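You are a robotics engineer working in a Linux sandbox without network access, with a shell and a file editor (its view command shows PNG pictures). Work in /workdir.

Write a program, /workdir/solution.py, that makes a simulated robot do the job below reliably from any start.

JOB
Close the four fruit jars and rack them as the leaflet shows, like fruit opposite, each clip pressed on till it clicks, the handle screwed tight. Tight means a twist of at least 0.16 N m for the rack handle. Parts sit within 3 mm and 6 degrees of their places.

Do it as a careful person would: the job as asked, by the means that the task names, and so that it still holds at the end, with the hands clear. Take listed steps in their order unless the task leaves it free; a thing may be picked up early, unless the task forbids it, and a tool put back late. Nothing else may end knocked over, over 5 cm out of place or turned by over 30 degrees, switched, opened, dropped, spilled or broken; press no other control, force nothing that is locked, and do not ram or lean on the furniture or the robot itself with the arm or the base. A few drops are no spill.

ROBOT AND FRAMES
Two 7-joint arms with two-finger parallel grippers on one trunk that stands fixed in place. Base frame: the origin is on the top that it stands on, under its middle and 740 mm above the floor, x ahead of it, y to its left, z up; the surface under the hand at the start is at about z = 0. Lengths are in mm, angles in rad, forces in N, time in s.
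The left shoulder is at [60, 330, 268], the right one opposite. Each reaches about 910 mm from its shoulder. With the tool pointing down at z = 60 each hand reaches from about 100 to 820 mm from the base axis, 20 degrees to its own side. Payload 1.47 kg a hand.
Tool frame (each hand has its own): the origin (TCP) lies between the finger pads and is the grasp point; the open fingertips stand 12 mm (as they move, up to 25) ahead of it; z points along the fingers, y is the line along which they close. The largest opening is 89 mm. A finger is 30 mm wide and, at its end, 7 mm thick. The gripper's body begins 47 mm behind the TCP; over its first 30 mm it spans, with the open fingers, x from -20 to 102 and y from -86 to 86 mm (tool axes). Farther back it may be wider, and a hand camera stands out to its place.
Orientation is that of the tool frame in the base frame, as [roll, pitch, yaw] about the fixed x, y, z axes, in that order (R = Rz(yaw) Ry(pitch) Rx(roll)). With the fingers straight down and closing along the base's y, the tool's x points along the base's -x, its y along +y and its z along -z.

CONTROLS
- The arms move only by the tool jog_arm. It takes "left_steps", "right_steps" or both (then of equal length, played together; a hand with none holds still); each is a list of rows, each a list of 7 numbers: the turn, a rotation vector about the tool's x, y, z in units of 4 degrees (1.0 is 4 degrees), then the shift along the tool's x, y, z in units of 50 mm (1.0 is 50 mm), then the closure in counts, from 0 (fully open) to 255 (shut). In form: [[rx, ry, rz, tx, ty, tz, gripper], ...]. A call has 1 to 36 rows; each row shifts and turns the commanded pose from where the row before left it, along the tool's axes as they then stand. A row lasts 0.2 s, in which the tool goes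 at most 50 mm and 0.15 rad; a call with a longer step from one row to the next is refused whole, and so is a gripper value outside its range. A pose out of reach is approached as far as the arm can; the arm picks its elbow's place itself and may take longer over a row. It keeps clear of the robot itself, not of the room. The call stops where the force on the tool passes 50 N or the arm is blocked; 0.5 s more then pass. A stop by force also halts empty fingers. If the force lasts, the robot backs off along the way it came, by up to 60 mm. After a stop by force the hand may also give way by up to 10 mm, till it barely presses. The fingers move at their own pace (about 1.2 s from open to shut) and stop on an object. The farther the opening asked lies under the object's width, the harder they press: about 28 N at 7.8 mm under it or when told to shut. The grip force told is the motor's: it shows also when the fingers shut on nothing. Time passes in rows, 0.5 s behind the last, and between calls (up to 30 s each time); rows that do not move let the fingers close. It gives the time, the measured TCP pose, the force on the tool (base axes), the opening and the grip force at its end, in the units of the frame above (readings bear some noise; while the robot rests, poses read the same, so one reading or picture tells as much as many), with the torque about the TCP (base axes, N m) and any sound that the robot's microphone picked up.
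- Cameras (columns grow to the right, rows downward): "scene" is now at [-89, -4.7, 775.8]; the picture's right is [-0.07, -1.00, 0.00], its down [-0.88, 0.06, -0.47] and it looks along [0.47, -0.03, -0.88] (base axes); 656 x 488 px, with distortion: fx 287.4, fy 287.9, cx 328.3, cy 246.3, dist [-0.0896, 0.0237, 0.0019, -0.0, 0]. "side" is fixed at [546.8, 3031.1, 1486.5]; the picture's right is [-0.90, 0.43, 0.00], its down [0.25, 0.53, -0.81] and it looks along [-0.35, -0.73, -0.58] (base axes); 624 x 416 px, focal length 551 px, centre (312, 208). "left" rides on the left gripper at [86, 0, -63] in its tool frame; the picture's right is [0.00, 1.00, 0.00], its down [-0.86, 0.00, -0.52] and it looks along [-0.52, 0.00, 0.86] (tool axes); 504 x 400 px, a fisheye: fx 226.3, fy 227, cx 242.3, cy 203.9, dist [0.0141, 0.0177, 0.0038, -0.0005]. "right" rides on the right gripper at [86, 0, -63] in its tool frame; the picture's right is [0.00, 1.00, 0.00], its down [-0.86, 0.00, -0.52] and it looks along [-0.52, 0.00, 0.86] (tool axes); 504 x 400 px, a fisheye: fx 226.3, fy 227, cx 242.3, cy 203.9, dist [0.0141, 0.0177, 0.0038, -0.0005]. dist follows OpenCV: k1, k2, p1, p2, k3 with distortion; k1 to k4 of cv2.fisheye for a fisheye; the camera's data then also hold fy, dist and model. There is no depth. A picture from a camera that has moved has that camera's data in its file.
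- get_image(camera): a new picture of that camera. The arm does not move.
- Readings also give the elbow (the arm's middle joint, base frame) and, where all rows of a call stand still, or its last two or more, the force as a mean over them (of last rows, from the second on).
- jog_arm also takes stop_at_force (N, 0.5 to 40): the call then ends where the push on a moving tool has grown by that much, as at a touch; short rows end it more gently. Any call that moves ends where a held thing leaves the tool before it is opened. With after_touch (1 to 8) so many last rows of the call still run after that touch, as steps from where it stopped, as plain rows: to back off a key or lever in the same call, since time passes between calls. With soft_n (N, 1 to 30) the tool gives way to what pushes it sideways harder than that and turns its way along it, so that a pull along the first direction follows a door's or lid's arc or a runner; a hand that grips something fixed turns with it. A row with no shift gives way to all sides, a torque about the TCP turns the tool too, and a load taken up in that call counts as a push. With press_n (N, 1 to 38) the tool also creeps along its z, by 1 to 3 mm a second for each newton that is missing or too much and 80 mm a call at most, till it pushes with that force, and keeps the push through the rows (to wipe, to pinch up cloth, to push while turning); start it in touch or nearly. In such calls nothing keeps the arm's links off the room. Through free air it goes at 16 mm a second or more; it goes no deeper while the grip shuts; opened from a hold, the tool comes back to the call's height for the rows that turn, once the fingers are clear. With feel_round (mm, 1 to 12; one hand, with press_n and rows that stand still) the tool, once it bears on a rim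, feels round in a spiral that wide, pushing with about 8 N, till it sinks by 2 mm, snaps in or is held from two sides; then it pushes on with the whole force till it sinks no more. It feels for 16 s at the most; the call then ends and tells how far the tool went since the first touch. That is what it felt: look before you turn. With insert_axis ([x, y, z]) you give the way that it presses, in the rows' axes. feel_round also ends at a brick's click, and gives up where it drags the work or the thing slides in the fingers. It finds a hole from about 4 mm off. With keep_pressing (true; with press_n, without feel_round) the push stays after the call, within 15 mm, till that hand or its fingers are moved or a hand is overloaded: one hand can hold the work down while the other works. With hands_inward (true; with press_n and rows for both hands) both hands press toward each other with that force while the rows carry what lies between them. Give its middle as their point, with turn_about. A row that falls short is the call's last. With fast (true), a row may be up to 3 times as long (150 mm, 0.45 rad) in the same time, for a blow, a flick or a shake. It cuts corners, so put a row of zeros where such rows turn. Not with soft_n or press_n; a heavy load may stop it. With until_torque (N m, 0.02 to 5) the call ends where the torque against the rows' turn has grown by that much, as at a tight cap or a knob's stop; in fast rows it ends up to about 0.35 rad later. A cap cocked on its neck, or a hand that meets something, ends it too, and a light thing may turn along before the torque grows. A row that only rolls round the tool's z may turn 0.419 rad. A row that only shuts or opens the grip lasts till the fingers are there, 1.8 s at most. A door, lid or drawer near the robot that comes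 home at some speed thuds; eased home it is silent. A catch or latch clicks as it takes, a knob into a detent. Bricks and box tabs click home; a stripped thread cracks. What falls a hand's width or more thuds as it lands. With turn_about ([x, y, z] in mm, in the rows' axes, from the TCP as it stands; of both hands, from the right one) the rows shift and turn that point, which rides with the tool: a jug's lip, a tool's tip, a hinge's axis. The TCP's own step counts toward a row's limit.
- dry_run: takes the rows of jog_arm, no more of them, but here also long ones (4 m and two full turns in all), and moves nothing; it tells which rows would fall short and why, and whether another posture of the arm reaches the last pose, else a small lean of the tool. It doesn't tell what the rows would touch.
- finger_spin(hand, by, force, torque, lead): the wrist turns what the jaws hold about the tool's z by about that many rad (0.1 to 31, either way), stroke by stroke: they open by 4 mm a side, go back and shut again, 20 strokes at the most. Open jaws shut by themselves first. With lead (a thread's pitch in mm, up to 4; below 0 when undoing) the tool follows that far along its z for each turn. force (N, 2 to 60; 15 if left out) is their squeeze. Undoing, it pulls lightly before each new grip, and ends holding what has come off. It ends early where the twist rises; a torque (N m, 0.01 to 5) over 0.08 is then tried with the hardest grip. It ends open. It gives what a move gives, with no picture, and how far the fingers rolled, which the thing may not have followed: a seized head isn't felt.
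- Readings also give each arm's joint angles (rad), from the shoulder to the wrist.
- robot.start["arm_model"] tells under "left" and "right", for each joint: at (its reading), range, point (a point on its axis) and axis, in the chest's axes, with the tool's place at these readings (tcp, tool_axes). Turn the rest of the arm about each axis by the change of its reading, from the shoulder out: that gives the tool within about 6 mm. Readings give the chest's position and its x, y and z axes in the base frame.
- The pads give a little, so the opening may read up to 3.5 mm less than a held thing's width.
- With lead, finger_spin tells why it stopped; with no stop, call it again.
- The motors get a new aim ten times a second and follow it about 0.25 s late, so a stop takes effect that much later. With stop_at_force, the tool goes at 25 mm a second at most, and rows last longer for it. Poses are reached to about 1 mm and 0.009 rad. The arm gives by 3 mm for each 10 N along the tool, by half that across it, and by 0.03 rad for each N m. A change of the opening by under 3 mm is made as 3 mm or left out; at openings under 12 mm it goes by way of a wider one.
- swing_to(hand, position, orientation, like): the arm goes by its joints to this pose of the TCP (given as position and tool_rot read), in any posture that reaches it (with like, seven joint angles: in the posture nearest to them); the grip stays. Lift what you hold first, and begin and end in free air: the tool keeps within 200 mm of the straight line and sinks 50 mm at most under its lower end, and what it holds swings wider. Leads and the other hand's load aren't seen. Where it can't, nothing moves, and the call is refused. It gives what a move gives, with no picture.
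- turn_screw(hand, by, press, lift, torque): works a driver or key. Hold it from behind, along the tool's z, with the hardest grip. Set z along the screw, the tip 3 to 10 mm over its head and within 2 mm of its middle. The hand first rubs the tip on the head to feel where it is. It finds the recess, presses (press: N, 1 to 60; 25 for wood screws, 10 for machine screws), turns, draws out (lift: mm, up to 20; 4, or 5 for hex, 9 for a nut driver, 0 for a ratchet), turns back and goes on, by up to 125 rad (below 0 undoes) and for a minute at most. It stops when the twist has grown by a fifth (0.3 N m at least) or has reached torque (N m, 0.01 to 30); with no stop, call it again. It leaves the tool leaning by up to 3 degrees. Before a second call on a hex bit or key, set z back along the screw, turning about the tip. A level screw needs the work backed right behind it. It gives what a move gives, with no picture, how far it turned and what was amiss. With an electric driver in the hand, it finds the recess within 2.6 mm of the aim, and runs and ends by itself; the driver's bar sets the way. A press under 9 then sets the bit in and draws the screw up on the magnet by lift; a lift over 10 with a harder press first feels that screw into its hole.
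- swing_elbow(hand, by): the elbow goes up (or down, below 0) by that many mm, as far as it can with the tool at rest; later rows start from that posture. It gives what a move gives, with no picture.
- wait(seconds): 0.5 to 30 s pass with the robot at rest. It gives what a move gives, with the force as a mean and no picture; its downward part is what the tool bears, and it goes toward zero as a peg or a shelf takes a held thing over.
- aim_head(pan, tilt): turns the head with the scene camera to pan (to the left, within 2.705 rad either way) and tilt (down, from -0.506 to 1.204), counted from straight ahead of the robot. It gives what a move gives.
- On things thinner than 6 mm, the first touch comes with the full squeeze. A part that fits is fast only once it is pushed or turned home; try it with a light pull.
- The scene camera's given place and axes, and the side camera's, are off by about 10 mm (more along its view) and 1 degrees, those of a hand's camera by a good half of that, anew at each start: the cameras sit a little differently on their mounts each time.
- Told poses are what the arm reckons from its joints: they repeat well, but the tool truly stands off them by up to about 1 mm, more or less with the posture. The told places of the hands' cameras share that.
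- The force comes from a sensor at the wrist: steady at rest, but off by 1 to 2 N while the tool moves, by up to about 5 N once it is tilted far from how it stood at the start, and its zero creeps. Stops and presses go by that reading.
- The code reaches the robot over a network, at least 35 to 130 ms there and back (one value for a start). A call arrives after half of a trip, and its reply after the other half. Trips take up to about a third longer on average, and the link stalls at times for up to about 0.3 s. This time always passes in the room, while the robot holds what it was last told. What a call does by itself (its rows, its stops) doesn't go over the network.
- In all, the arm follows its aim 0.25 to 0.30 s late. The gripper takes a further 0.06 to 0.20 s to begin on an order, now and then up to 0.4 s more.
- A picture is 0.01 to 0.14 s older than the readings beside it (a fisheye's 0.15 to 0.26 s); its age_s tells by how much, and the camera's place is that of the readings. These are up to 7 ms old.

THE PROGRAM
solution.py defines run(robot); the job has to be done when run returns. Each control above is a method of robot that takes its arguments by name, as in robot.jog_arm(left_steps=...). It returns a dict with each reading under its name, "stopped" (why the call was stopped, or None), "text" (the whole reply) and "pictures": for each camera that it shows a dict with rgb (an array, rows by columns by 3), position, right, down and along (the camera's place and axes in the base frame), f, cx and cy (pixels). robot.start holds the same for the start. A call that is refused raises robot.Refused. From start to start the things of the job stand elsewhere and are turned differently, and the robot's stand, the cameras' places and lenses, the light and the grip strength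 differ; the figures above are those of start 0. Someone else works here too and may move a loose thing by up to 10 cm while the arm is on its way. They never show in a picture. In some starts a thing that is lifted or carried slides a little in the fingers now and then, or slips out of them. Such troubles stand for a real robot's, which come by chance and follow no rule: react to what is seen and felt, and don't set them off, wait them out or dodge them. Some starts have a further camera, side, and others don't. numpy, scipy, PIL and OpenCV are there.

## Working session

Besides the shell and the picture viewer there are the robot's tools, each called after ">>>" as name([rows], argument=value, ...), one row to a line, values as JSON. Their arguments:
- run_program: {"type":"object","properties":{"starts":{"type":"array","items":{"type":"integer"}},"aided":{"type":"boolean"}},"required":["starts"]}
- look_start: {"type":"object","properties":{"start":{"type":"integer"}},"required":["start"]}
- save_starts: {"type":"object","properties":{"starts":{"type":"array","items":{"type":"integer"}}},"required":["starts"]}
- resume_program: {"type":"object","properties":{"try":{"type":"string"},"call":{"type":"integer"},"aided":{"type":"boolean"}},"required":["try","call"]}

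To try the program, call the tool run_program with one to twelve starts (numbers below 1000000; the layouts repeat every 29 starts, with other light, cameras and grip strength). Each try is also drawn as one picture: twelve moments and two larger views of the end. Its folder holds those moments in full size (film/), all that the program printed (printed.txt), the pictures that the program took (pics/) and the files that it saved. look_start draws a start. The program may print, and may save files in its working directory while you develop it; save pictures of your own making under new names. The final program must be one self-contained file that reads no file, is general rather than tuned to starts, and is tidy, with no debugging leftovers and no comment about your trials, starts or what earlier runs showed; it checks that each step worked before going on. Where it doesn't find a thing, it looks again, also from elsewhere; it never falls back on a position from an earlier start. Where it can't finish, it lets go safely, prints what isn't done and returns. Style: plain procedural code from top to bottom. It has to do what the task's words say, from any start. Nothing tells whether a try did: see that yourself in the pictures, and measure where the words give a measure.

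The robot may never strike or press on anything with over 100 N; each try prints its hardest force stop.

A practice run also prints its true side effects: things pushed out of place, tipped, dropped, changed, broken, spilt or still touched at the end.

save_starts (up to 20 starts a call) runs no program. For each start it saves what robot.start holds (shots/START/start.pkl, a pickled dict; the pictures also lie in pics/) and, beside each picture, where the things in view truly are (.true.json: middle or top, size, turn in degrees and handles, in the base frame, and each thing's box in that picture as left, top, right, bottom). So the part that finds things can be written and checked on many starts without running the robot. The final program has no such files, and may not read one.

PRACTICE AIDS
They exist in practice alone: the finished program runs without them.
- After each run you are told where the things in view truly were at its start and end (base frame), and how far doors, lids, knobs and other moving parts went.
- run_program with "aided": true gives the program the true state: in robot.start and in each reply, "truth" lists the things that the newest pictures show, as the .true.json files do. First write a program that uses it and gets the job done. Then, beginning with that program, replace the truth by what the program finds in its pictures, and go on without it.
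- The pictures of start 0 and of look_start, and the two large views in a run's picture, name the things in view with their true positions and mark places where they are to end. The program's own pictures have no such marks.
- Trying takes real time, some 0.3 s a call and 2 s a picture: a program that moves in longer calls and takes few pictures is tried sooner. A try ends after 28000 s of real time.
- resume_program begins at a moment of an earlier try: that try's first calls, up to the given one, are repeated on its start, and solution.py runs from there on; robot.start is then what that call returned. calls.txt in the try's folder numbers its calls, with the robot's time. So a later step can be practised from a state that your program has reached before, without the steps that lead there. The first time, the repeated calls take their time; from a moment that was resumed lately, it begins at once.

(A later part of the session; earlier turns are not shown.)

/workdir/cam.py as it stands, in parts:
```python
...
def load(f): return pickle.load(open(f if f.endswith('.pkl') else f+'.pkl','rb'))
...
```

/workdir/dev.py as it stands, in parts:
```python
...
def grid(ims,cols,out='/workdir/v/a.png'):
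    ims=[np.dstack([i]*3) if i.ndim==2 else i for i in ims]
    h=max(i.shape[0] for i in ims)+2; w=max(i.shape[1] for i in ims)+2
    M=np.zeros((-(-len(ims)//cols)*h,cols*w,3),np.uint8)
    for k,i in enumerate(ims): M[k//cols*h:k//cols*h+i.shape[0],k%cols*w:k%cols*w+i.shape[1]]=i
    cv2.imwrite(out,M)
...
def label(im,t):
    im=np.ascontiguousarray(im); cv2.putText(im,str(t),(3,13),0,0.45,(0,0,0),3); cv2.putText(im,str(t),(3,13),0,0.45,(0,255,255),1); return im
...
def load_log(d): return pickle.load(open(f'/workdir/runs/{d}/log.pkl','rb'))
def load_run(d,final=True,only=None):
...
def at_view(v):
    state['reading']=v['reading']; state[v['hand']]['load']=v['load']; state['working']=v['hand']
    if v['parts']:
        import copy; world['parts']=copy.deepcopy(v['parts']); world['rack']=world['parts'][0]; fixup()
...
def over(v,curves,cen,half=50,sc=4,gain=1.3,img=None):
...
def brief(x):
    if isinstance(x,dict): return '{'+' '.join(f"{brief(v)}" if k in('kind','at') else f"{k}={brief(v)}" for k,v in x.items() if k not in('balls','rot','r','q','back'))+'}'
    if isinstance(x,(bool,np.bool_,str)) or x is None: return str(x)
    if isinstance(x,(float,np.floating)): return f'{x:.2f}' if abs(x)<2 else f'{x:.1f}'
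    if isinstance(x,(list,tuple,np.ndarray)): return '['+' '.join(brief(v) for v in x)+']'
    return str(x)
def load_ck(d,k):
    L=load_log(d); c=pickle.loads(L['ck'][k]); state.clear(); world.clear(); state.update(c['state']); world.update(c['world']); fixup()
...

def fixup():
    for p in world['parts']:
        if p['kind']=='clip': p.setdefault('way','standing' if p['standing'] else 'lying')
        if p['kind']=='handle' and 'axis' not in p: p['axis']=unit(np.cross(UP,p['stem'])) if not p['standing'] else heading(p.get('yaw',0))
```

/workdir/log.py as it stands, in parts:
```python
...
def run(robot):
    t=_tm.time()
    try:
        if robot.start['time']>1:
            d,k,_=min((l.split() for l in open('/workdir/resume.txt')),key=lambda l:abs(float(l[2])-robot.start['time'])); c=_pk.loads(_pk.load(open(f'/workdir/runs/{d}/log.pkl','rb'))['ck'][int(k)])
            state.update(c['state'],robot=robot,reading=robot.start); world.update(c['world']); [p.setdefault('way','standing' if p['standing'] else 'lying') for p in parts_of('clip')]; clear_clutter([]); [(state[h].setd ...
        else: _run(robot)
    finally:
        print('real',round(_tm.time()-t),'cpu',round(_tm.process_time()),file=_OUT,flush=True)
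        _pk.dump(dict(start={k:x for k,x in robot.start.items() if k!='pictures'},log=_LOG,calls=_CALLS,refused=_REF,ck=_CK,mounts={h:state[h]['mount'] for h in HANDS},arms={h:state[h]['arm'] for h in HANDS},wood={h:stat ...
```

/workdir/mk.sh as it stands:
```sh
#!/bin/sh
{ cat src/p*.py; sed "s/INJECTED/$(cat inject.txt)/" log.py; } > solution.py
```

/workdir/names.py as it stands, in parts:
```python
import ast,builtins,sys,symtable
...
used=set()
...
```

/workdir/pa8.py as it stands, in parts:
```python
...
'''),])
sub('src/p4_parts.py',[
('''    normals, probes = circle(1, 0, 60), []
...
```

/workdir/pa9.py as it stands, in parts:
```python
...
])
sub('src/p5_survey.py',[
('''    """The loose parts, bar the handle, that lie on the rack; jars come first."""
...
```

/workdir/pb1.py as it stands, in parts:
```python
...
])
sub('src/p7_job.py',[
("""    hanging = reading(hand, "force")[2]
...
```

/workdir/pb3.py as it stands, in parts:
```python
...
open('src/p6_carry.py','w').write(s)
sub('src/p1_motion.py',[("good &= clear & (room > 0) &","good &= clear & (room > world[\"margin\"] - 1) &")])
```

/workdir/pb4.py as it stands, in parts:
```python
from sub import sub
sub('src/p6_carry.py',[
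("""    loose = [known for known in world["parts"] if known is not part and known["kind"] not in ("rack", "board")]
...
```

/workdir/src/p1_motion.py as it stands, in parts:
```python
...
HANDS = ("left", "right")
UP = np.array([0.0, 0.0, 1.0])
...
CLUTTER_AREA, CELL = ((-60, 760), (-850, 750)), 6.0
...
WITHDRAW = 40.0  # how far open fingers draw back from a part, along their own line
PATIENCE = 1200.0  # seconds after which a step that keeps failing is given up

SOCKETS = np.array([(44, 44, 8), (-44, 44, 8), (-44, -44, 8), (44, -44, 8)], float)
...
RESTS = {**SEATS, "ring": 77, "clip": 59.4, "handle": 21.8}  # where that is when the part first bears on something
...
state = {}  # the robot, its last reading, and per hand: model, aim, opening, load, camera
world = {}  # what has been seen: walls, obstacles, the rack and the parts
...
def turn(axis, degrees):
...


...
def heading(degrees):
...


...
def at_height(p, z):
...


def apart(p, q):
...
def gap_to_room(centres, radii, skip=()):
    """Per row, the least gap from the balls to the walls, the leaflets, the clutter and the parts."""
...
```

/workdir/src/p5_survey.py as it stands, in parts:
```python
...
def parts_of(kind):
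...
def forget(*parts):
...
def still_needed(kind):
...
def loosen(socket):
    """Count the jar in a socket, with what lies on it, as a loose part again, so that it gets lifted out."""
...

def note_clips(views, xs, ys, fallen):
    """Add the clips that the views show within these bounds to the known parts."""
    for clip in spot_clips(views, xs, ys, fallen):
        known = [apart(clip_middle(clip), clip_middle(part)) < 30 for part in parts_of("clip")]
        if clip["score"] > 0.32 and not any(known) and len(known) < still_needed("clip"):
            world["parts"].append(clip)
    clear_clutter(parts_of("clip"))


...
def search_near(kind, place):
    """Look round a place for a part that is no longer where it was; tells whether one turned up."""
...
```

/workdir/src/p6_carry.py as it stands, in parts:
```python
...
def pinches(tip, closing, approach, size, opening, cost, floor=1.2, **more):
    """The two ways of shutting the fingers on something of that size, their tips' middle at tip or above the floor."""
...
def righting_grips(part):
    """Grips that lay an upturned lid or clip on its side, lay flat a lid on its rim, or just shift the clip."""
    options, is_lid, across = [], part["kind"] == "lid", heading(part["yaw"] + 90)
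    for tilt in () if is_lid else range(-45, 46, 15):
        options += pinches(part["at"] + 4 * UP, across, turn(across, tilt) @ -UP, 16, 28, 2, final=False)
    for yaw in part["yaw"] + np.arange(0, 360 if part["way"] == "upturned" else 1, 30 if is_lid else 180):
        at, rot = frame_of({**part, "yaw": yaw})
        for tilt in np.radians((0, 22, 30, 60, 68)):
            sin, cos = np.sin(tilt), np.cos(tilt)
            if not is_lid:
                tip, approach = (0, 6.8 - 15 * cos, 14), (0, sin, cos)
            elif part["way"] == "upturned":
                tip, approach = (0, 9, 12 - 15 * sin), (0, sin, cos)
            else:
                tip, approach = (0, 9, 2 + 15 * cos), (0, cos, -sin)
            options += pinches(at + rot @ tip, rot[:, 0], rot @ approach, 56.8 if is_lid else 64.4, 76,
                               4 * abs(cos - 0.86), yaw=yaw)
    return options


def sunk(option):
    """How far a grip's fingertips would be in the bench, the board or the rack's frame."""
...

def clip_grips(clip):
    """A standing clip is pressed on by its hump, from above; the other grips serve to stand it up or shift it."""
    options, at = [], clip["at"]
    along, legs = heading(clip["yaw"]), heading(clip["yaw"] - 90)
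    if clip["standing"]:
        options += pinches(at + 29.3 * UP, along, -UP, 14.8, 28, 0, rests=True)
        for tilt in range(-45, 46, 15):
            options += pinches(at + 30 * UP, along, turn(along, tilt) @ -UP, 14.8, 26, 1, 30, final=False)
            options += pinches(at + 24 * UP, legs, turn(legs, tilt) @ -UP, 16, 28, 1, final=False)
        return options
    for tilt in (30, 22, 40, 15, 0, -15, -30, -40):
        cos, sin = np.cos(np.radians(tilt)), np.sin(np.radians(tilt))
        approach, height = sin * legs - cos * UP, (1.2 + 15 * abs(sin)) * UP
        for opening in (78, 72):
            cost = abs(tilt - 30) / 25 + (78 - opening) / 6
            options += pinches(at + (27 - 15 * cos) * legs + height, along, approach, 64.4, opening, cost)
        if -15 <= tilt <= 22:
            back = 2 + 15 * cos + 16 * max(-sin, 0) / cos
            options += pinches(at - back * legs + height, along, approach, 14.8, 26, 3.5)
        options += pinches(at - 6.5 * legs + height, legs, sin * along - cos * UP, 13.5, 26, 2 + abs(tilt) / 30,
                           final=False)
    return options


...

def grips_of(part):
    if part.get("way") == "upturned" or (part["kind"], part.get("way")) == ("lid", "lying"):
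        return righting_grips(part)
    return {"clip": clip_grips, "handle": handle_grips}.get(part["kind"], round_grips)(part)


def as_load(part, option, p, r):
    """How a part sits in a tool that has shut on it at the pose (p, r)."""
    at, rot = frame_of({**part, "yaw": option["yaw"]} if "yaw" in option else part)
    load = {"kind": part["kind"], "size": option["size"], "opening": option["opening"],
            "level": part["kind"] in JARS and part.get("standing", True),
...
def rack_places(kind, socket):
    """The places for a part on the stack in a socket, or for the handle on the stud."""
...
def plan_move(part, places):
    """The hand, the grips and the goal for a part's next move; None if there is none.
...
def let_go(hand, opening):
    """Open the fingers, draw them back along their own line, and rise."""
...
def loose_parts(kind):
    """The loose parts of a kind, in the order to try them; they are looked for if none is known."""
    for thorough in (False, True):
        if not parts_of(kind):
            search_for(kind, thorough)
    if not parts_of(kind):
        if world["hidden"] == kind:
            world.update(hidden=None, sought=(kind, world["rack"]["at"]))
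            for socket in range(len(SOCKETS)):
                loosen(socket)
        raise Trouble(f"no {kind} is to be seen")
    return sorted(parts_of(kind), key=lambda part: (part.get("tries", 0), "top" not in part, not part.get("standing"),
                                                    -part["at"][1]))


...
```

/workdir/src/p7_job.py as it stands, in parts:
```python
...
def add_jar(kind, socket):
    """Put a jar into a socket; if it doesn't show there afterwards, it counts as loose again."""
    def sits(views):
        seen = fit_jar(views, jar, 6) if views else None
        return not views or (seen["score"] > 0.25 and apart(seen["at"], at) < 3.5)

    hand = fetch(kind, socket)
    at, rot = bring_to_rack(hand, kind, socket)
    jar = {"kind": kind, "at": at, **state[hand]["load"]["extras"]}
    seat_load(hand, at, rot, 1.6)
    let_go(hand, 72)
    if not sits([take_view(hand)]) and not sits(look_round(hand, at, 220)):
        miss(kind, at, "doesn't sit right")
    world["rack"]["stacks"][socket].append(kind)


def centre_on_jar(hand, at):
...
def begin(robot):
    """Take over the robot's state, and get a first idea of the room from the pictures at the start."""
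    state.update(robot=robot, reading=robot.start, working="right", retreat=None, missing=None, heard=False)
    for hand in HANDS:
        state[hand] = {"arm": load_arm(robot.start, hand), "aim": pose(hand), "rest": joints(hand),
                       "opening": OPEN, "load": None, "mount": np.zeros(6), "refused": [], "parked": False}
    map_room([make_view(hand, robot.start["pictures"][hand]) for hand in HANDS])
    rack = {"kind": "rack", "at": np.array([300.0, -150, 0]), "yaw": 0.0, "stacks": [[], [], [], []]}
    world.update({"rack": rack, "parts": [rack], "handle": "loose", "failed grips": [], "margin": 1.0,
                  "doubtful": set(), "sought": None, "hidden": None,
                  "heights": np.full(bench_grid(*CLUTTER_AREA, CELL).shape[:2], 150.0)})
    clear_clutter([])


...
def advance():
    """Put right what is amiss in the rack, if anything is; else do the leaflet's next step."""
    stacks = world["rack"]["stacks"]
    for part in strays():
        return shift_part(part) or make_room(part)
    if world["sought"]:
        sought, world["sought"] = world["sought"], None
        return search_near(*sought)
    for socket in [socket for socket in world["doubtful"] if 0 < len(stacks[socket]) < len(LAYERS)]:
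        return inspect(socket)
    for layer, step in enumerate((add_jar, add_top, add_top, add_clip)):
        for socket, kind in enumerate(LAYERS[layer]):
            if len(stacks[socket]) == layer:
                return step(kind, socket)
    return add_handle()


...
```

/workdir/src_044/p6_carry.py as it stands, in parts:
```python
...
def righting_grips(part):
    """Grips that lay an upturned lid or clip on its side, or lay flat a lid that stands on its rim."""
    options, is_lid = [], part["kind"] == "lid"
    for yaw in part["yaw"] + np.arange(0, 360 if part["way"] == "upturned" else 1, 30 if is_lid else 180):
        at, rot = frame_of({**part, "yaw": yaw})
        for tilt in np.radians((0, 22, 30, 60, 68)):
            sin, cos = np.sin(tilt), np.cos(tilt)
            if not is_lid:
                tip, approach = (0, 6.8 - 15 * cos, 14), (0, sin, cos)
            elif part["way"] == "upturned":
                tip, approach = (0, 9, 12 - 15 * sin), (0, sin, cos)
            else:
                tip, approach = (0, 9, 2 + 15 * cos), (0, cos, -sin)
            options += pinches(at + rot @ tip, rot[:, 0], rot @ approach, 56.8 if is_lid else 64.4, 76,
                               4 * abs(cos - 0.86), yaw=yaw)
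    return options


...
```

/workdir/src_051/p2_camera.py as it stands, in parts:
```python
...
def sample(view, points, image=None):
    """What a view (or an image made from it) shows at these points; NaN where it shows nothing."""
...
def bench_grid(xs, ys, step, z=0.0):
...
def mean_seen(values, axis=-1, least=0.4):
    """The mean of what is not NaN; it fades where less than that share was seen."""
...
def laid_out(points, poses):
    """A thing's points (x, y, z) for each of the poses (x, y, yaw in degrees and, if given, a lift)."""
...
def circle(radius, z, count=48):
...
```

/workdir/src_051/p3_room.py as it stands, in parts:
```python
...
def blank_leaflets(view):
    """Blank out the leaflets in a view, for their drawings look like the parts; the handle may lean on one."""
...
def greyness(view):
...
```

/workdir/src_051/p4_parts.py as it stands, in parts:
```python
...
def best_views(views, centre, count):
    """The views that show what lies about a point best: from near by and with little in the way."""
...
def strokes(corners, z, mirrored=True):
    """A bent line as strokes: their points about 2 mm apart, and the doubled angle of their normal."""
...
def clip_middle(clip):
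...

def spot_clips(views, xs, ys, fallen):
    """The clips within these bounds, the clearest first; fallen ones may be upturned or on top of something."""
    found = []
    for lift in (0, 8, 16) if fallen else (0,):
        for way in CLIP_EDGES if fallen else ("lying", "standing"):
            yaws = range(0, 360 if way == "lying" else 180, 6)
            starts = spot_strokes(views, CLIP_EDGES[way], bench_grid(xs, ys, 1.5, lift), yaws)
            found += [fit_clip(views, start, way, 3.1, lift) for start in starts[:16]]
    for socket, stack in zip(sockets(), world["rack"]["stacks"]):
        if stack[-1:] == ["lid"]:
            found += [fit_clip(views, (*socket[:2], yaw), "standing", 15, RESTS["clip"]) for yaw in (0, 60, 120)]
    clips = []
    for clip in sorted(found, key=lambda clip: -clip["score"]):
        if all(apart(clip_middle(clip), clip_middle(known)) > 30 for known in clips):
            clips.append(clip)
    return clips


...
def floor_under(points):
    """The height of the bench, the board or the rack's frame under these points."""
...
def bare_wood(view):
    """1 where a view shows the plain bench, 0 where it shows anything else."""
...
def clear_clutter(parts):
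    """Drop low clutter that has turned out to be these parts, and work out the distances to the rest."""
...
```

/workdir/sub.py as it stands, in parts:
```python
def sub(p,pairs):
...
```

```bash
cd /workdir && cat > t102.py <<'E'
exec(open('dev.py').read())
import re
def show(d,rg,true,xs,ys):
    V=load_run(d,only=lambda n,e:n in rg and 'look_at' in e['tag'])
    at_view(V[0]); V=[blank_leaflets(x) for x in V]
    C=spot_clips(V,xs,ys,True)[:7]
    g=bench_grid(*CLUTTER_AREA,CELL)
    print(d,rg,len(V))
    for c in C:
        m=clip_middle(c); near=np.linalg.norm(g[...,:2]-m[:2],axis=-1)<30
        print('   ',brief(c),'d=%.0f'%apart(m,true),'h=%.0f %.2f'%(world['heights'][near].max(),(world['heights'][near]>0).mean()))
    return V
ims=[]
for d,true in (('051_start243',np.array([517,0,0.])),('048_start181',np.array([255,-16,6.]))):
    L=load_log(d); tr=open(f'runs/{d}/trace.txt').read()
    print([ (l[:60]) for l in tr.splitlines() if 'slipped' in l and 'RETRY' in l])
    vs=[int(m[1]) for m in re.finditer(r"^\d+ v(\d+) note_clips",tr,re.M)][1:6]
    print(vs)
    for v in vs:
        n=3 if 'search_near' in L['log'][v-1]['tag'] else 9
        if n==3:
            c=np.mean([L['log'][k]['reading'][L['log'][k]['hand']+'_position'] for k in range(v-3,v)],0); xs,ys=(c[0]-200,c[0]+200),(c[1]-200,c[1]+200)
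        else: xs,ys=(0,710),(-600,550)
        V=show(d,range(v-n,v),true,xs,ys)
        for w in best_views(V,true,2): ims.append(label(over(w,[],true+15*UP,45,2.6),f'{d[9:]} v{w["n"]}'))
grid(ims,6)
E
time python t102.py
```

```text
['266 RETRY the cherry has slipped out of the fingers', '943 RETRY the clip has slipped out of the fingers']
[81, 94, 103, 112, 121]
051_start243 range(78, 81) 3
    {clip [384.2 351.0 8.0] yaw=1.20 way=upturned standing=False score=0.27} d=375 h=0 0.00
    {clip [509.5 -6.6 0.00] yaw=244.5 way=lying standing=False score=0.19} d=15 h=0 0.00
    {clip [462.1 -29.8 0.00] yaw=153.3 way=upturned standing=False score=0.19} d=62 h=0 0.00
    {clip [452.1 370.3 16.0] yaw=164.3 way=standing standing=True score=0.17} d=376 h=0 0.00
    {clip [384.9 -18.1 8.0] yaw=22.0 way=upturned standing=False score=0.16} d=133 h=0 0.00
    {clip [412.7 335.7 16.0] yaw=-0.29 way=lying standing=False score=0.15} d=344 h=0 0.00
    {clip [500.3 46.3 16.0] yaw=66.0 way=standing standing=True score=0.15} d=49 h=0 0.00
051_start243 range(85, 94) 9
    {clip [522.1 -9.7 16.0] yaw=148.8 way=standing standing=True score=0.25} d=11 h=0 0.00
    {clip [184.8 -530.5 16.0] yaw=-1.80 way=upturned standing=False score=0.25} d=626 h=0 0.00
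    {clip [352.2 -499.6 8.0] yaw=260.0 way=lying standing=False score=0.24} d=527 h=0 0.00
    {clip [300.4 -297.9 0.00] yaw=-0.91 way=upturned standing=False score=0.23} d=368 h=0 0.00
    {clip [384.8 -498.7 8.0] yaw=97.9 way=lying standing=False score=0.22} d=513 h=0 0.00
    {clip [271.2 -411.0 8.0] yaw=61.2 way=lying standing=False score=0.21} d=479 h=0 0.00
    {clip [250.3 -441.7 0.00] yaw=67.2 way=standing standing=True score=0.21} d=516 h=0 0.00
051_start243 range(94, 103) 9
    {clip [523.0 -11.1 16.0] yaw=148.8 way=standing standing=True score=0.25} d=13 h=0 0.00
    {clip [367.0 -297.6 16.0] yaw=1.51 way=standing standing=True score=0.24} d=333 h=0 0.00
    {clip [353.7 -497.5 8.0] yaw=262.6 way=lying standing=False score=0.24} d=525 h=0 0.00
    {clip [386.0 -497.8 8.0] yaw=97.2 way=lying standing=False score=0.24} d=512 h=0 0.00
    {clip [243.5 -442.0 0.00] yaw=59.1 way=upturned standing=False score=0.24} d=520 h=0 0.00
    {clip [404.6 -96.6 16.0] yaw=37.2 way=lying standing=False score=0.23} d=149 h=0 0.00
    {clip [175.9 -537.5 0.00] yaw=-1.44 way=upturned standing=False score=0.22} d=637 h=0 0.00
051_start243 range(103, 112) 9
    {clip [379.0 383.3 16.0] yaw=0.91 way=upturned standing=False score=0.32} d=407 h=204 0.14
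    {clip [467.2 401.1 0.00] yaw=172.4 way=upturned standing=False score=0.24} d=404 h=48 0.30
    {clip [347.0 380.2 8.0] yaw=2.5 way=upturned standing=False score=0.23} d=416 h=0 0.00
    {clip [368.8 352.6 16.0] yaw=0.00 way=upturned standing=False score=0.23} d=382 h=0 0.00
    {clip [370.1 486.0 8.0] yaw=-1.01 way=lying standing=False score=0.22} d=501 h=174 0.75
    {clip [356.1 498.9 8.0] yaw=180.0 way=lying standing=False score=0.22} d=531 h=96 0.36
    {clip [422.5 426.2 8.0] yaw=270.3 way=lying standing=False score=0.22} d=438 h=216 0.87
051_start243 range(112, 121) 9
    {clip [181.6 -531.1 16.0] yaw=-0.72 way=upturned standing=False score=0.25} d=628 h=0 0.00
    {clip [522.0 -9.7 16.0] yaw=149.7 way=standing standing=True score=0.24} d=11 h=0 0.00
    {clip [353.0 -498.4 8.0] yaw=260.7 way=lying standing=False score=0.24} d=526 h=0 0.00
    {clip [383.4 -297.5 8.0] yaw=0.53 way=standing standing=True score=0.23} d=326 h=0 0.00
    {clip [243.1 -441.8 0.00] yaw=59.7 way=upturned standing=False score=0.22} d=520 h=0 0.00
    {clip [422.0 -433.2 8.0] yaw=271.7 way=lying standing=False score=0.21} d=445 h=0 0.00
    {clip [34.8 -536.0 0.00] yaw=-1.39 way=upturned standing=False score=0.21} d=721 h=0 0.00
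['340 RETRY the plum has slipped out of the fingers', '1033 RETRY the clip has slipped out of the fingers', '1082 RETRY the clip has slipped out of the fingers']
[83, 87, 91, 95, 99]
048_start181 range(80, 83) 3
    {clip [339.9 -58.6 0.00] yaw=325.5 way=lying standing=False score=0.46} d=94 h=0 0.00
    {clip [304.1 -100.5 0.00] yaw=56.8 way=upturned standing=False score=0.32} d=98 h=0 0.00
    {clip [372.5 -141.4 0.00] yaw=153.5 way=upturned standing=False score=0.18} d=172 h=0 0.00
    {clip [275.6 -61.1 0.00] yaw=89.7 way=upturned standing=False score=0.18} d=50 h=0 0.00
    {clip [291.5 -134.1 0.00] yaw=60.7 way=lying standing=False score=0.17} d=129 h=0 0.00
    {clip [275.7 -17.0 16.0] yaw=106.3 way=upturned standing=False score=0.16} d=21 h=0 0.00
    {clip [350.8 -105.1 16.0] yaw=137.7 way=upturned standing=False score=0.16} d=131 h=0 0.00
048_start181 range(84, 87) 3
    {clip [255.1 -15.0 8.0] yaw=42.0 way=upturned standing=False score=0.31} d=1 h=0 0.00
    {clip [305.0 -99.0 0.00] yaw=58.2 way=upturned standing=False score=0.31} d=97 h=0 0.00
    {clip [352.2 -129.7 16.0] yaw=148.4 way=upturned standing=False score=0.20} d=150 h=0 0.00
    {clip [271.9 -72.0 0.00] yaw=78.0 way=upturned standing=False score=0.20} d=58 h=0 0.00
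    {clip [223.1 -34.6 8.0] yaw=45.7 way=lying standing=False score=0.19} d=36 h=0 0.00
    {clip [179.7 -65.0 16.0] yaw=40.2 way=upturned standing=False score=0.19} d=90 h=0 0.00
    {clip [384.0 -155.8 8.0] yaw=163.2 way=upturned standing=False score=0.18} d=190 h=0 0.00
048_start181 range(88, 91) 3
    {clip [299.1 -428.1 0.00] yaw=30.8 way=lying standing=False score=0.54} d=421 h=0 0.00
    {clip [329.4 -240.4 8.0] yaw=-0.43 way=upturned standing=False score=0.32} d=236 h=0 0.00
    {clip [264.2 -326.0 16.0] yaw=-0.29 way=standing standing=True score=0.30} d=310 h=0 0.00
    {clip [296.6 -240.0 8.0] yaw=-0.72 way=upturned standing=False score=0.28} d=228 h=0 0.00
    {clip [383.4 -376.0 8.0] yaw=269.8 way=lying standing=False score=0.23} d=380 h=0 0.00
    {clip [292.1 -402.4 16.0] yaw=0.00 way=upturned standing=False score=0.23} d=388 h=0 0.00
    {clip [383.1 -282.5 0.00] yaw=270.0 way=lying standing=False score=0.22} d=293 h=0 0.00
048_start181 range(92, 95) 3
    {clip [298.4 -427.9 0.00] yaw=31.8 way=lying standing=False score=0.51} d=421 h=0 0.00
    {clip [334.5 -234.5 0.00] yaw=0.38 way=upturned standing=False score=0.31} d=233 h=0 0.00
    {clip [291.4 -238.1 8.0] yaw=0.00 way=upturned standing=False score=0.29} d=225 h=0 0.00
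    {clip [264.0 -324.9 16.0] yaw=0.00 way=standing standing=True score=0.28} d=309 h=0 0.00
    {clip [382.8 -280.9 0.00] yaw=270.5 way=lying standing=False score=0.24} d=291 h=0 0.00
    {clip [289.8 -401.6 16.0] yaw=-0.10 way=upturned standing=False score=0.23} d=387 h=0 0.00
    {clip [324.3 -324.8 16.0] yaw=0.10 way=standing standing=True score=0.21} d=316 h=0 0.00
048_start181 range(96, 99) 3
    {clip [299.3 -428.3 0.00] yaw=30.6 way=lying standing=False score=0.55} d=421 h=0 0.00
    {clip [330.2 -240.3 8.0] yaw=-0.48 way=upturned standing=False score=0.33} d=237 h=0 0.00
    {clip [296.0 -240.2 8.0] yaw=0.10 way=upturned standing=False score=0.29} d=228 h=0 0.00
    {clip [264.1 -327.1 16.0] yaw=-0.38 way=standing standing=True score=0.28} d=311 h=0 0.00
    {clip [383.5 -281.8 0.00] yaw=271.2 way=lying standing=False score=0.25} d=292 h=0 0.00
    {clip [218.9 -370.7 0.00] yaw=83.6 way=lying standing=False score=0.22} d=357 h=0 0.00
    {clip [342.6 -324.9 0.00] yaw=1.51 way=upturned standing=False score=0.22} d=321 h=0 0.00
real	3m23.073s
user	3m21.428s
sys	0m3.098s
```

View /workdir/v/a.png

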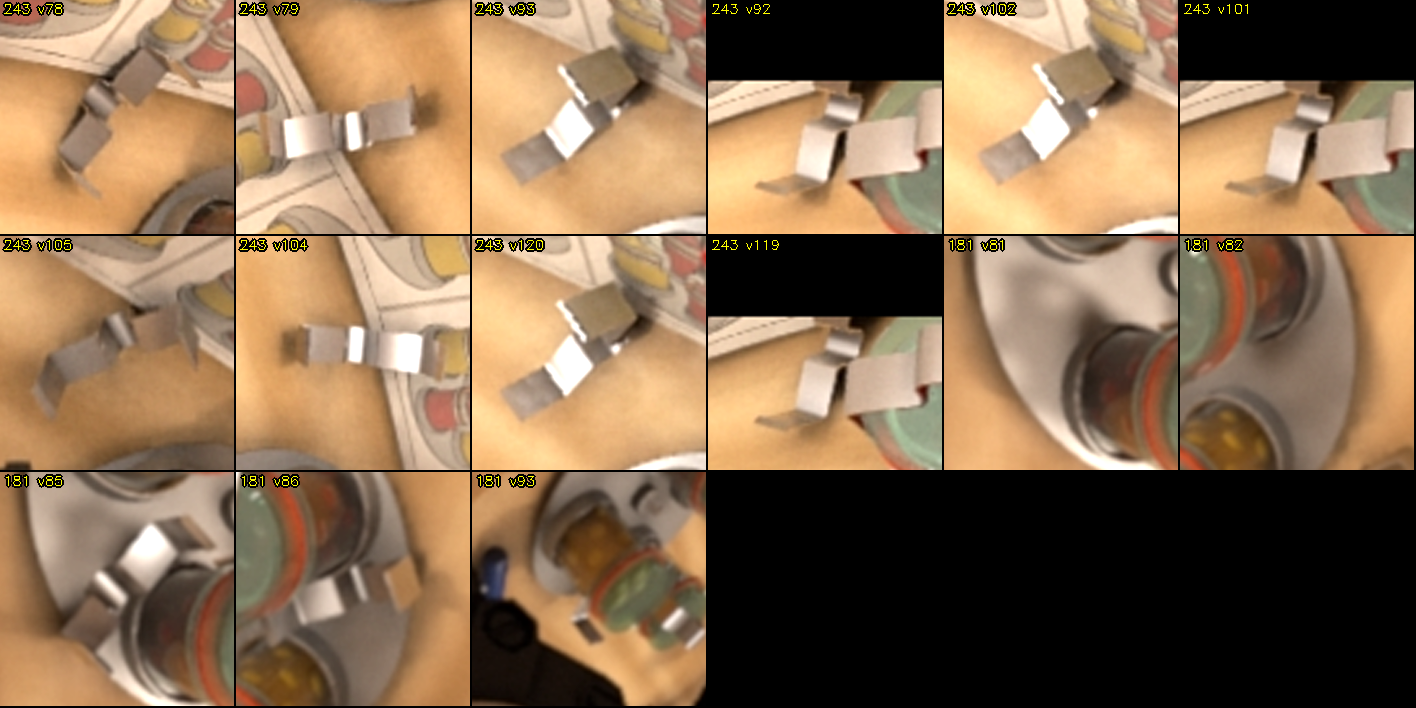

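```bash
cd /workdir && nproc && cat > t103.py <<'E'
exec(open('dev.py').read())
import re
from multiprocessing import Pool
EXT=strokes([(38,8),(58,8)],13)+strokes([(38,-8),(58,-8)],13)
def one(job):
    d,v,n,place=job
    try: V=load_run(d,only=lambda k,e:v-n<=k<v and 'look_at' in e['tag'])
    except Exception as e: return []
    if not V: return []
    at_view(V[0]); V=[blank_leaflets(x) for x in V]; clear_clutter([])
    xs,ys=((place[0]-190,place[0]+190),(place[1]-190,place[1]+190)) if place is not None else ((0,710),(-600,550))
    out=[]
    for c in spot_clips(V,xs,ys,True)[:6]:
        if c['score']<0.2 or c['at'][2]>50: continue
        m=clip_middle(c)
        c['gap']=gap_to_room(at_height(m,4)[None,None],np.zeros(1),[world['rack'],*parts_of('clip')])[0]
        c['known']=any(apart(m,clip_middle(k))<30 for k in parts_of('clip'))
        near=best_views(V,at_height(m,16),4) or V[:1]
        ring=np.concatenate([sample(w,at_height(m,0)+circle(52,0,36),bare_wood(w)) for w in near]); c['wood']=float(np.nanmean(ring)) if np.isfinite(ring).any() else 0
        c['rack']=apart(m,world['rack']['at'])
        c['im']=over(near[0],[[m+13*UP]],m+15*UP,36,1.5); c['d']=d; c['v']=v
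        out.append(c)
    return out
if __name__=='__main__':
    jobs=[]
    for f in sorted(glob.glob('runs/04[0138]_*/trace.txt')+glob.glob('runs/051_*/trace.txt')):
        d=f.split('/')[1]; tr=open(f).read(); k=0
        for m in re.finditer(r"^\d+ v(\d+) note_clips.*\n\d+ v\d+ search_near \(\[([^\]]*)\]",tr,re.M):
            k+=1
            if k<=3: jobs.append((d,int(m[1]),3,[float(x) for x in m[2].split()]))
    jobs+=[('051_start243',v,9,None) for v in(94,103,112)]+[('048_start181',87,3,[280,-60,0])]
    print(len(jobs),flush=True)
    with Pool(2) as P: R=sum(P.map(one,jobs[::-1][:70],1),[])
    pickle.dump(R,open('cands.pkl','wb')); print(len(R))
E
time timeout 570 python t103.py
```

```text
2
69
250
real	7m9.377s
user	13m48.669s
sys	0m8.758s
```

```bash
cd /workdir && cat > t104.py <<'E'
exec(open('dev.py').read())
R=pickle.load(open('cands.pkl','rb'))
U=[c for c in R if not c['known']]
print(len(U), sum(c['score']>.32 for c in U))
U=[c for c in U if c['score']<.42]
U.sort(key=lambda c:-c['score'])
ims=[]
for k,c in enumerate(U[:120]):
    im=label(c['im'].copy(),f"{c['score']:.2f}{c['way'][0]}{c['at'][2]:.0f}")
    for y,t in((92,f"g{c['gap']:.0f} w{c['wood']:.2f}"),(105,f"r{c['rack']:.0f} {c['d'][9:]}")):
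        cv2.putText(im,t,(2,y),0,0.42,(0,0,0),3); cv2.putText(im,t,(2,y),0,0.42,(255,255,255),1)
    ims.append(im)
grid(ims,14)
E
python t104.py
```

```text
225 60
```

View /workdir/v/a.png

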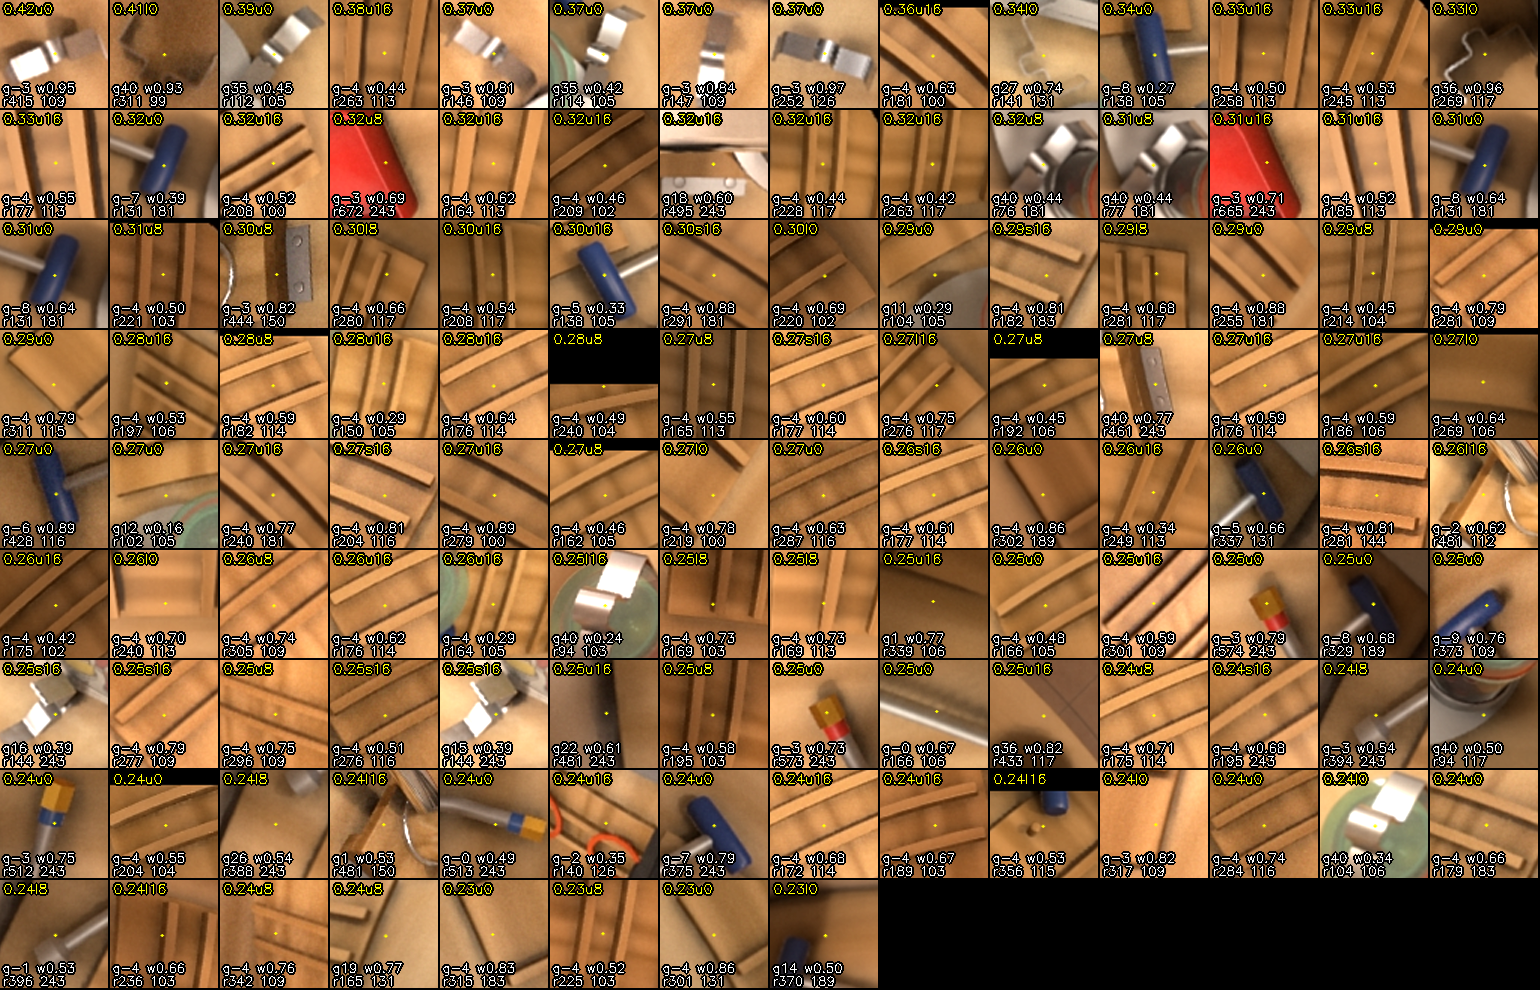

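```bash
cd /workdir && cat > t105.py <<'E'
exec(open('dev.py').read())
R=pickle.load(open('cands.pkl','rb'))
from itertools import groupby
for (d,v),cs in groupby(R,key=lambda c:(c['d'],c['v'])):
    cs=list(cs); n=9 if d.endswith('243') and v in(94,103,112) else 3
    V=load_run(d,only=lambda k,e:v-n<=k<v and 'look_at' in e['tag']); V=[blank_leaflets(x) for x in V]
    for c in cs:
        if c['way']=='lying': c['steel']=-1; continue
        near=best_views(V,at_height(c['at'],c['at'][2]+16),4) or V[:1]
        face=np.array([(x,y,(13 if c['way']=='upturned' else 29)+c['at'][2]) for x in(-26,-21,-16,-11,11,16,21,26) for y in(-4,0,4)],float)
        pts=laid_out(face,np.array([[*c['at'][:2],c['yaw']]]))[0]
        col=np.concatenate([sample(w,pts) for w in near]); g=np.concatenate([sample(w,pts,greyness(w)) for w in near])
        c['steel']=float(np.nanmean(g)) if np.isfinite(g).any() else 0; c['col']=np.nanmean(col,0)
pickle.dump(R,open('cands.pkl','wb'))
U=[c for c in R if c['steel']>0.08]
U.sort(key=lambda c:-c['score'])
print(len(U),sorted([round(c['score'],2) for c in R if 0<=c['steel']<=0.08])[::-1][:12])
ims=[]
for k,c in enumerate(U[:56]):
    im=label(c['im'].copy(),f"{c['score']:.2f}{c['way'][0]}{c['at'][2]:.0f}")
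    for y,t in((92,f"g{c['gap']:.0f} S{c['steel']:.2f}"),(105,f"r{c['rack']:.0f} {c['d'][9:]}")):
        cv2.putText(im,t,(2,y),0,0.42,(0,0,0),3); cv2.putText(im,t,(2,y),0,0.42,(255,255,255),1)
    ims.append(im)
grid(ims,14)
E
time python t105.py 2>&1 | grep -v Warn
```

```text
56 [0.38, 0.36, 0.33, 0.33, 0.33, 0.32, 0.32, 0.32, 0.32, 0.32, 0.32, 0.31]
real	0m30.584s
user	0m24.906s
sys	0m3.944s
```

View /workdir/v/a.png

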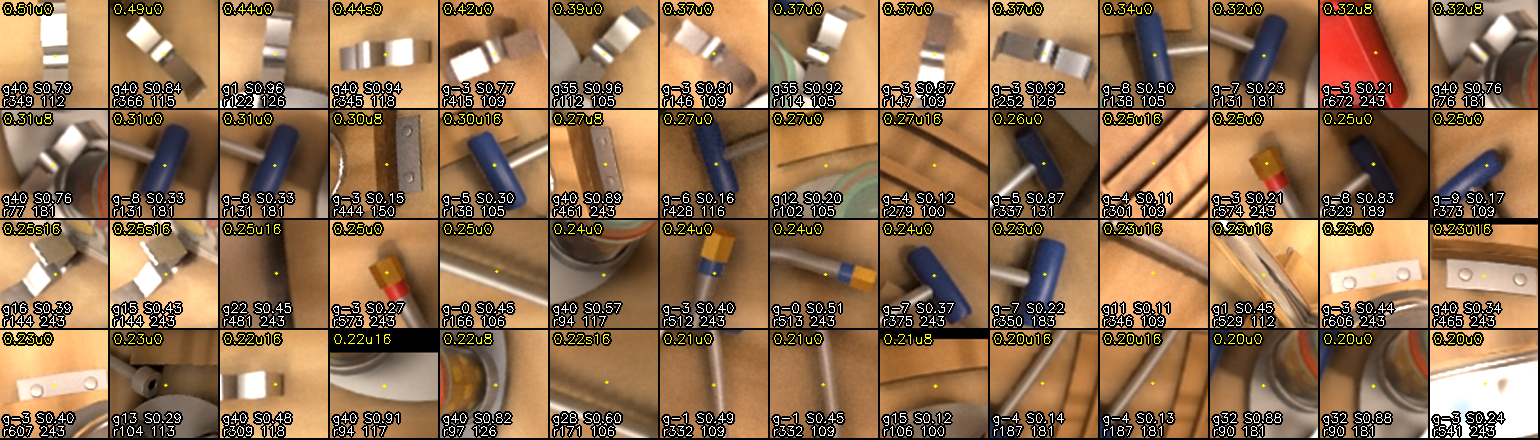

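```bash
cd /workdir && grep -n -A6 "def mean_seen\|def laid_out" src/p2_camera.py src/p3_room.py | cut -c1-170 && python - <<'E'
from sub import sub
sub('src/p4_parts.py',[
('''def spot_clips(views, xs, ys, fallen):''','''def steel_share(views, clip):
    """How much of the upper faces of a standing or upturned clip the views show in the grey of steel."""
    height = clip["at"][2] + (29 if clip["standing"] else 13)
    face = np.array([(side * x, y, height) for side in (-1, 1) for x in (11, 16, 21, 26) for y in (-4, 0, 4)])
    face = laid_out(face, np.array([[*clip["at"][:2], clip["yaw"]]]))[0]
    views = best_views(views, face.mean(0), 4) or views[:1]
    return mean_seen(np.concatenate([sample(view, face, greyness(view)) for view in views]), 0, 1e-3)


def spot_clips(views, xs, ys, fallen):''')])
sub('src/p5_survey.py',[
('''def note_clips(views, xs, ys, fallen):
    """Add the clips that the views show within these bounds to the known parts."""
    for clip in spot_clips(views, xs, ys, fallen):
        known = [apart(clip_middle(clip), clip_middle(part)) < 30 for part in parts_of("clip")]
        if clip["score"] > 0.32 and not any(known) and len(known) < still_needed("clip"):
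            world["parts"].append(clip)
''','''def is_credible(views, clip):
    """Whether to believe in a clip: a fallen one looks like steel, and a faint one lies clear of other things."""
    middle = at_height(clip_middle(clip), 4)
    fallen = clip["way"] == "upturned" or (clip["standing"] and 0 < clip["at"][2] < RESTS["clip"])
    steel = steel_share(views, clip) if fallen else 1
    clear = gap_to_room(middle[None, None], np.zeros(1), [world["rack"]])[0] > 2
    untried = sum(apart(p, middle) < 35 for p, _ in world["failed grips"]) < 2
    return (clip["score"] > CLEAR_CLIP and steel > 0.6) or (
        clip["score"] > world["faintest clip"] and steel > 0.3 and clear and untried)


def note_clips(views, xs, ys, fallen):
    """Add the clips that the views show within these bounds to the known parts."""
    for clip in spot_clips(views, xs, ys, fallen):
        known = [apart(clip_middle(clip), clip_middle(part)) < 30 for part in parts_of("clip")]
        if not any(known) and len(known) < still_needed("clip") and is_credible(views, clip):
            world["parts"].append({**clip, "faint": clip["score"] < CLEAR_CLIP - 0.02})
''')])
sub('src/p1_motion.py',[
('''PATIENCE = ''','''CLEAR_CLIP = 0.32  # the least score of a clip that shows clearly
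PATIENCE = ''')])
sub('src/p6_carry.py',[
('''    """Grips that lay an upturned lid or clip on its side, lay flat a lid on its rim, or just shift the clip."""
    options, is_lid, across = [], part["kind"] == "lid", heading(part["yaw"] + 90)
    for tilt in () if is_lid else range(-45, 46, 15):
        options += pinches(part["at"] + 4 * UP, across, turn(across, tilt) @ -UP, 16, 28, 2, final=False)
''','''    """Grips that lay an upturned lid or clip on its side, or lay flat a lid that stands on its rim."""
    options, is_lid = [], part["kind"] == "lid"
'''),
('''def clip_grips(clip):''','''def width_grips(clip):
    """Grips low down across a fallen clip's width, which serve to shift it however it leans."""
    options, along, across = [], heading(clip["yaw"]), heading(clip["yaw"] + 90)
    for offset in (0, -24, 24, -34, 34):
        tip = clip["at"] + offset * along
        floor = floor_under(tip) + 1.2 + 0.3 * abs(offset)
        for tilt in range(-45, 46, 15):
            options += pinches(at_height(tip, floor + 3), across, turn(across, tilt) @ -UP, 16, 28,
                               2 + abs(offset) / 12, floor, final=False)
    return [option for option in options if sunk(option) < 1]


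def clip_grips(clip):'''),
('''def grips_of(part):
    if part.get("way") == "upturned" or (part["kind"], part.get("way")) == ("lid", "lying"):
        return righting_grips(part)
    return {"clip": clip_grips, "handle": handle_grips}.get(part["kind"], round_grips)(part)
''','''def grips_of(part):
    kind, way = part["kind"], part.get("way")
    if part.get("faint") and way != "lying" and part["at"][2] < RESTS["clip"]:
        return width_grips(part)
    if (kind, way) == ("clip", "upturned"):
        return righting_grips(part) + width_grips(part)
    if kind == "lid" and way in ("upturned", "lying"):
        return righting_grips(part)
    return {"clip": clip_grips, "handle": handle_grips}.get(kind, round_grips)(part)
'''),
('''        if world["hidden"] == kind:
            world.update(hidden=None, sought=(kind, world["rack"]["at"]))
            for socket in range(len(SOCKETS)):
                loosen(socket)
''','''        world["sought"] = (kind, world["rack"]["at"])
        if kind == "clip":
            world["faintest clip"] = max(world["faintest clip"] - 0.045, 0.22)
        if world["hidden"] == kind:
            world["hidden"] = None
            for socket in range(len(SOCKETS)):
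                loosen(socket)
''')])
sub('src/p7_job.py',[
('''"doubtful": set(), "sought": None, "hidden": None,
''','''"doubtful": set(), "sought": None, "hidden": None, "faintest clip": CLEAR_CLIP,
'''),
('''            world["rack"]["stacks"][socket].append(kind)
            return let_go(hand, 30)''','''            world["rack"]["stacks"][socket].append(kind)
            world["faintest clip"] = CLEAR_CLIP
            return let_go(hand, 30)''')])
s=open('dev.py').read().replace("def fixup():\n","def fixup():\n    world.setdefault('faintest clip',CLEAR_CLIP)\n"); open('dev.py','w').write(s)
s=open('log.py').read().replace("world.setdefault('margin',1.0); finish()","world.setdefault('margin',1.0); world.setdefault('faintest clip',CLEAR_CLIP); finish()"); open('log.py','w').write(s)
E
grep -n "== ck\|RETRY" runs/051_start243/trace.txt | tail -22 | head -12;  grep -n "== ck\|RETRY" runs/048_start181/trace.txt | tail -22 | head -16
```

```text
src/p2_camera.py:143:def mean_seen(values, axis=-1, least=0.4):
src/p2_camera.py-144-    """The mean of what is not NaN; it fades where less than that share was seen."""
src/p2_camera.py-145-    seen = np.isfinite(values)
src/p2_camera.py-146-    return np.where(seen, values, 0).sum(axis) / np.maximum(seen.sum(axis), least * values.shape[axis])
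src/p2_camera.py-147-
src/p2_camera.py-148-
src/p2_camera.py-149-def best_fit(score, start, reach, step, rounds=3):
--
src/p2_camera.py:161:def laid_out(points, poses):
src/p2_camera.py-162-    """A thing's points (x, y, z) for each of the poses (x, y, yaw in degrees and, if given, a lift)."""
src/p2_camera.py-163-    cos, sin = (f(np.radians(poses[:, 2:3])) for f in (np.cos, np.sin))
src/p2_camera.py-164-    x = poses[:, :1] + cos * points[:, 0] - sin * points[:, 1]
src/p2_camera.py-165-    y = poses[:, 1:2] + sin * points[:, 0] + cos * points[:, 1]
src/p2_camera.py-166-    return np.stack([x, y, points[:, 2] + poses[:, 3:].sum(1, keepdims=True)], -1)
src/p2_camera.py-167-
56:== ck7 395.9 advance [2, 1, 1, 1]
64:== ck8 429.4 advance [2, 2, 1, 1]
71:== ck9 463.7 advance [2, 2, 2, 1]
79:== ck10 496.4 advance [2, 2, 2, 2]
86:== ck11 531.8 advance [3, 2, 2, 2]
93:== ck12 567.1 advance [3, 3, 2, 2]
102:== ck13 613.6 advance [3, 3, 3, 2]
109:== ck14 646.2 advance [3, 3, 3, 3]
130:== ck15 779.3 advance [4, 3, 3, 3]
144:== ck16 872.0 advance [4, 4, 3, 3]
157:943 RETRY the clip has slipped out of the fingers
184:== ck17 1126.2 advance [4, 4, 4, 3]
203:1098 RETRY no hand can take the clip
208:1098 RETRY no hand can take the clip
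212:1141 RETRY the clip doesn't let the fingers down
218:1216 RETRY the clip doesn't let the fingers down
225:1277 RETRY the clip doesn't let the fingers down
244:== ck17 1432.6 advance [4, 4, 4, 3]
252:1619 RETRY the clip isn't between the fingers
262:1829 RETRY the clip isn't between the fingers
268:1880 RETRY the clip isn't between the fingers
280:2060 RETRY no hand can take the clip
284:2060 RETRY no hand can take the clip
288:2060 RETRY no hand can take the clip
292:2060 RETRY no hand can take the clip
296:2103 RETRY the clip isn't between the fingers
307:2319 RETRY the clip isn't between the fingers
318:2499 RETRY no hand can take the clip
```

```bash
cd /workdir && python - <<'E'
from sub import sub
sub('src/p7_job.py',[
('''    if world["sought"]:
        sought, world["sought"] = world["sought"], None
        return search_near(*sought)
''','''    sought, world["sought"] = world["sought"], None
    if sought and search_near(*sought):
        return None
''')])
E
cat > t106.py <<'E'
exec(open('dev.py').read())
for d,ck,rg,xs,ys in (('051_start243',17,range(85,94),(350,650),(-200,150)),('051_start243',17,range(78,81),(300,650),(-200,200)),('048_start181',17,range(84,87),(150,450),(-200,150))):
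    V=load_run(d,only=lambda n,e:n in rg and 'look_at' in e['tag']); V=[blank_leaflets(x) for x in V]
    rays={h:state[h].get('rays') for h in HANDS}; wood={h:state[h].get('wood') for h in HANDS}
    load_ck(d,ck); forget(*parts_of('clip')); world['failed grips']=[]
    for h in HANDS: state[h]['rays']=rays[h]; state[h]['load']=None
    world['faintest clip']=.23
    note_clips(V,xs,ys,True)
    print(d,brief(parts_of('clip')),brief(world['rack']))
    for part in parts_of('clip'):
        print(len(grips_of(part)))
        for m in(1,-1.5,-4,-6.5):
            world['margin']=m; t=time.time()
            plan=plan_move(part,rack_places('clip',3))
            print(m,plan and (plan[0],brief(plan[1][0]['p']),brief(plan[1][0]['r'][:,2]),brief(plan[1][0]['cost']),len(plan[1])),round(time.time()-t,1))
            if plan: break
E
python t106.py
```

```text
051_start243 [{clip [522.1 -9.7 16.0] yaw=148.8 way=standing standing=True score=0.25 faint=True}] {rack [418.3 -109.7 0.00] yaw=-2.5 stacks=[[cherry ring lid clip] [plum ring lid clip] [cherry ring lid clip] [plum ring lid]]}
70
1 ('right', '[500.6 3.3 29.3]', '[0.60 -0.37 -0.71]', '11.8', 57) 2.5
051_start243 [] {rack [418.3 -109.7 0.00] yaw=-2.5 stacks=[[cherry ring lid clip] [plum ring lid clip] [cherry ring lid clip] [plum ring lid]]}
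048_start181 [{clip [255.1 -15.0 8.0] yaw=42.2 way=upturned standing=False score=0.32 faint=False}] {rack [184.8 -45.9 0.00] yaw=9.8 stacks=[[cherry ring lid clip] [plum ring lid clip] [cherry ring lid clip] [plum ring lid]]}
40
1 ('left', '[249.6 -9.0 55.2]', '[0.00 -0.00 -1.00]', '4.8', 22) 1.0
```

```bash
cd /workdir && cat > resume.txt <<'E'
051_start243 17 1126.2
048_start181 17 1432.6
048_start184 18 1247.0
E
grep -n " 1126.2" runs/051_start243/calls.txt | cut -c1-120; grep -n " 1432.6" runs/048_start181/calls.txt | cut -c1-120;  grep -n " 1247.0" runs/048_start184/calls.txt | cut -c1-120; sh mk.sh; cat src/p*.py > /tmp/clean.py; python names.py /tmp/clean.py | grep -v "^unused local"
```

```text
773:773 1126.2 s jog_arm
986:986 1432.6 s jog_arm
857:857 1247.0 s swing_to
858:858 1247.0 s get_image
unused globals ['run']
```

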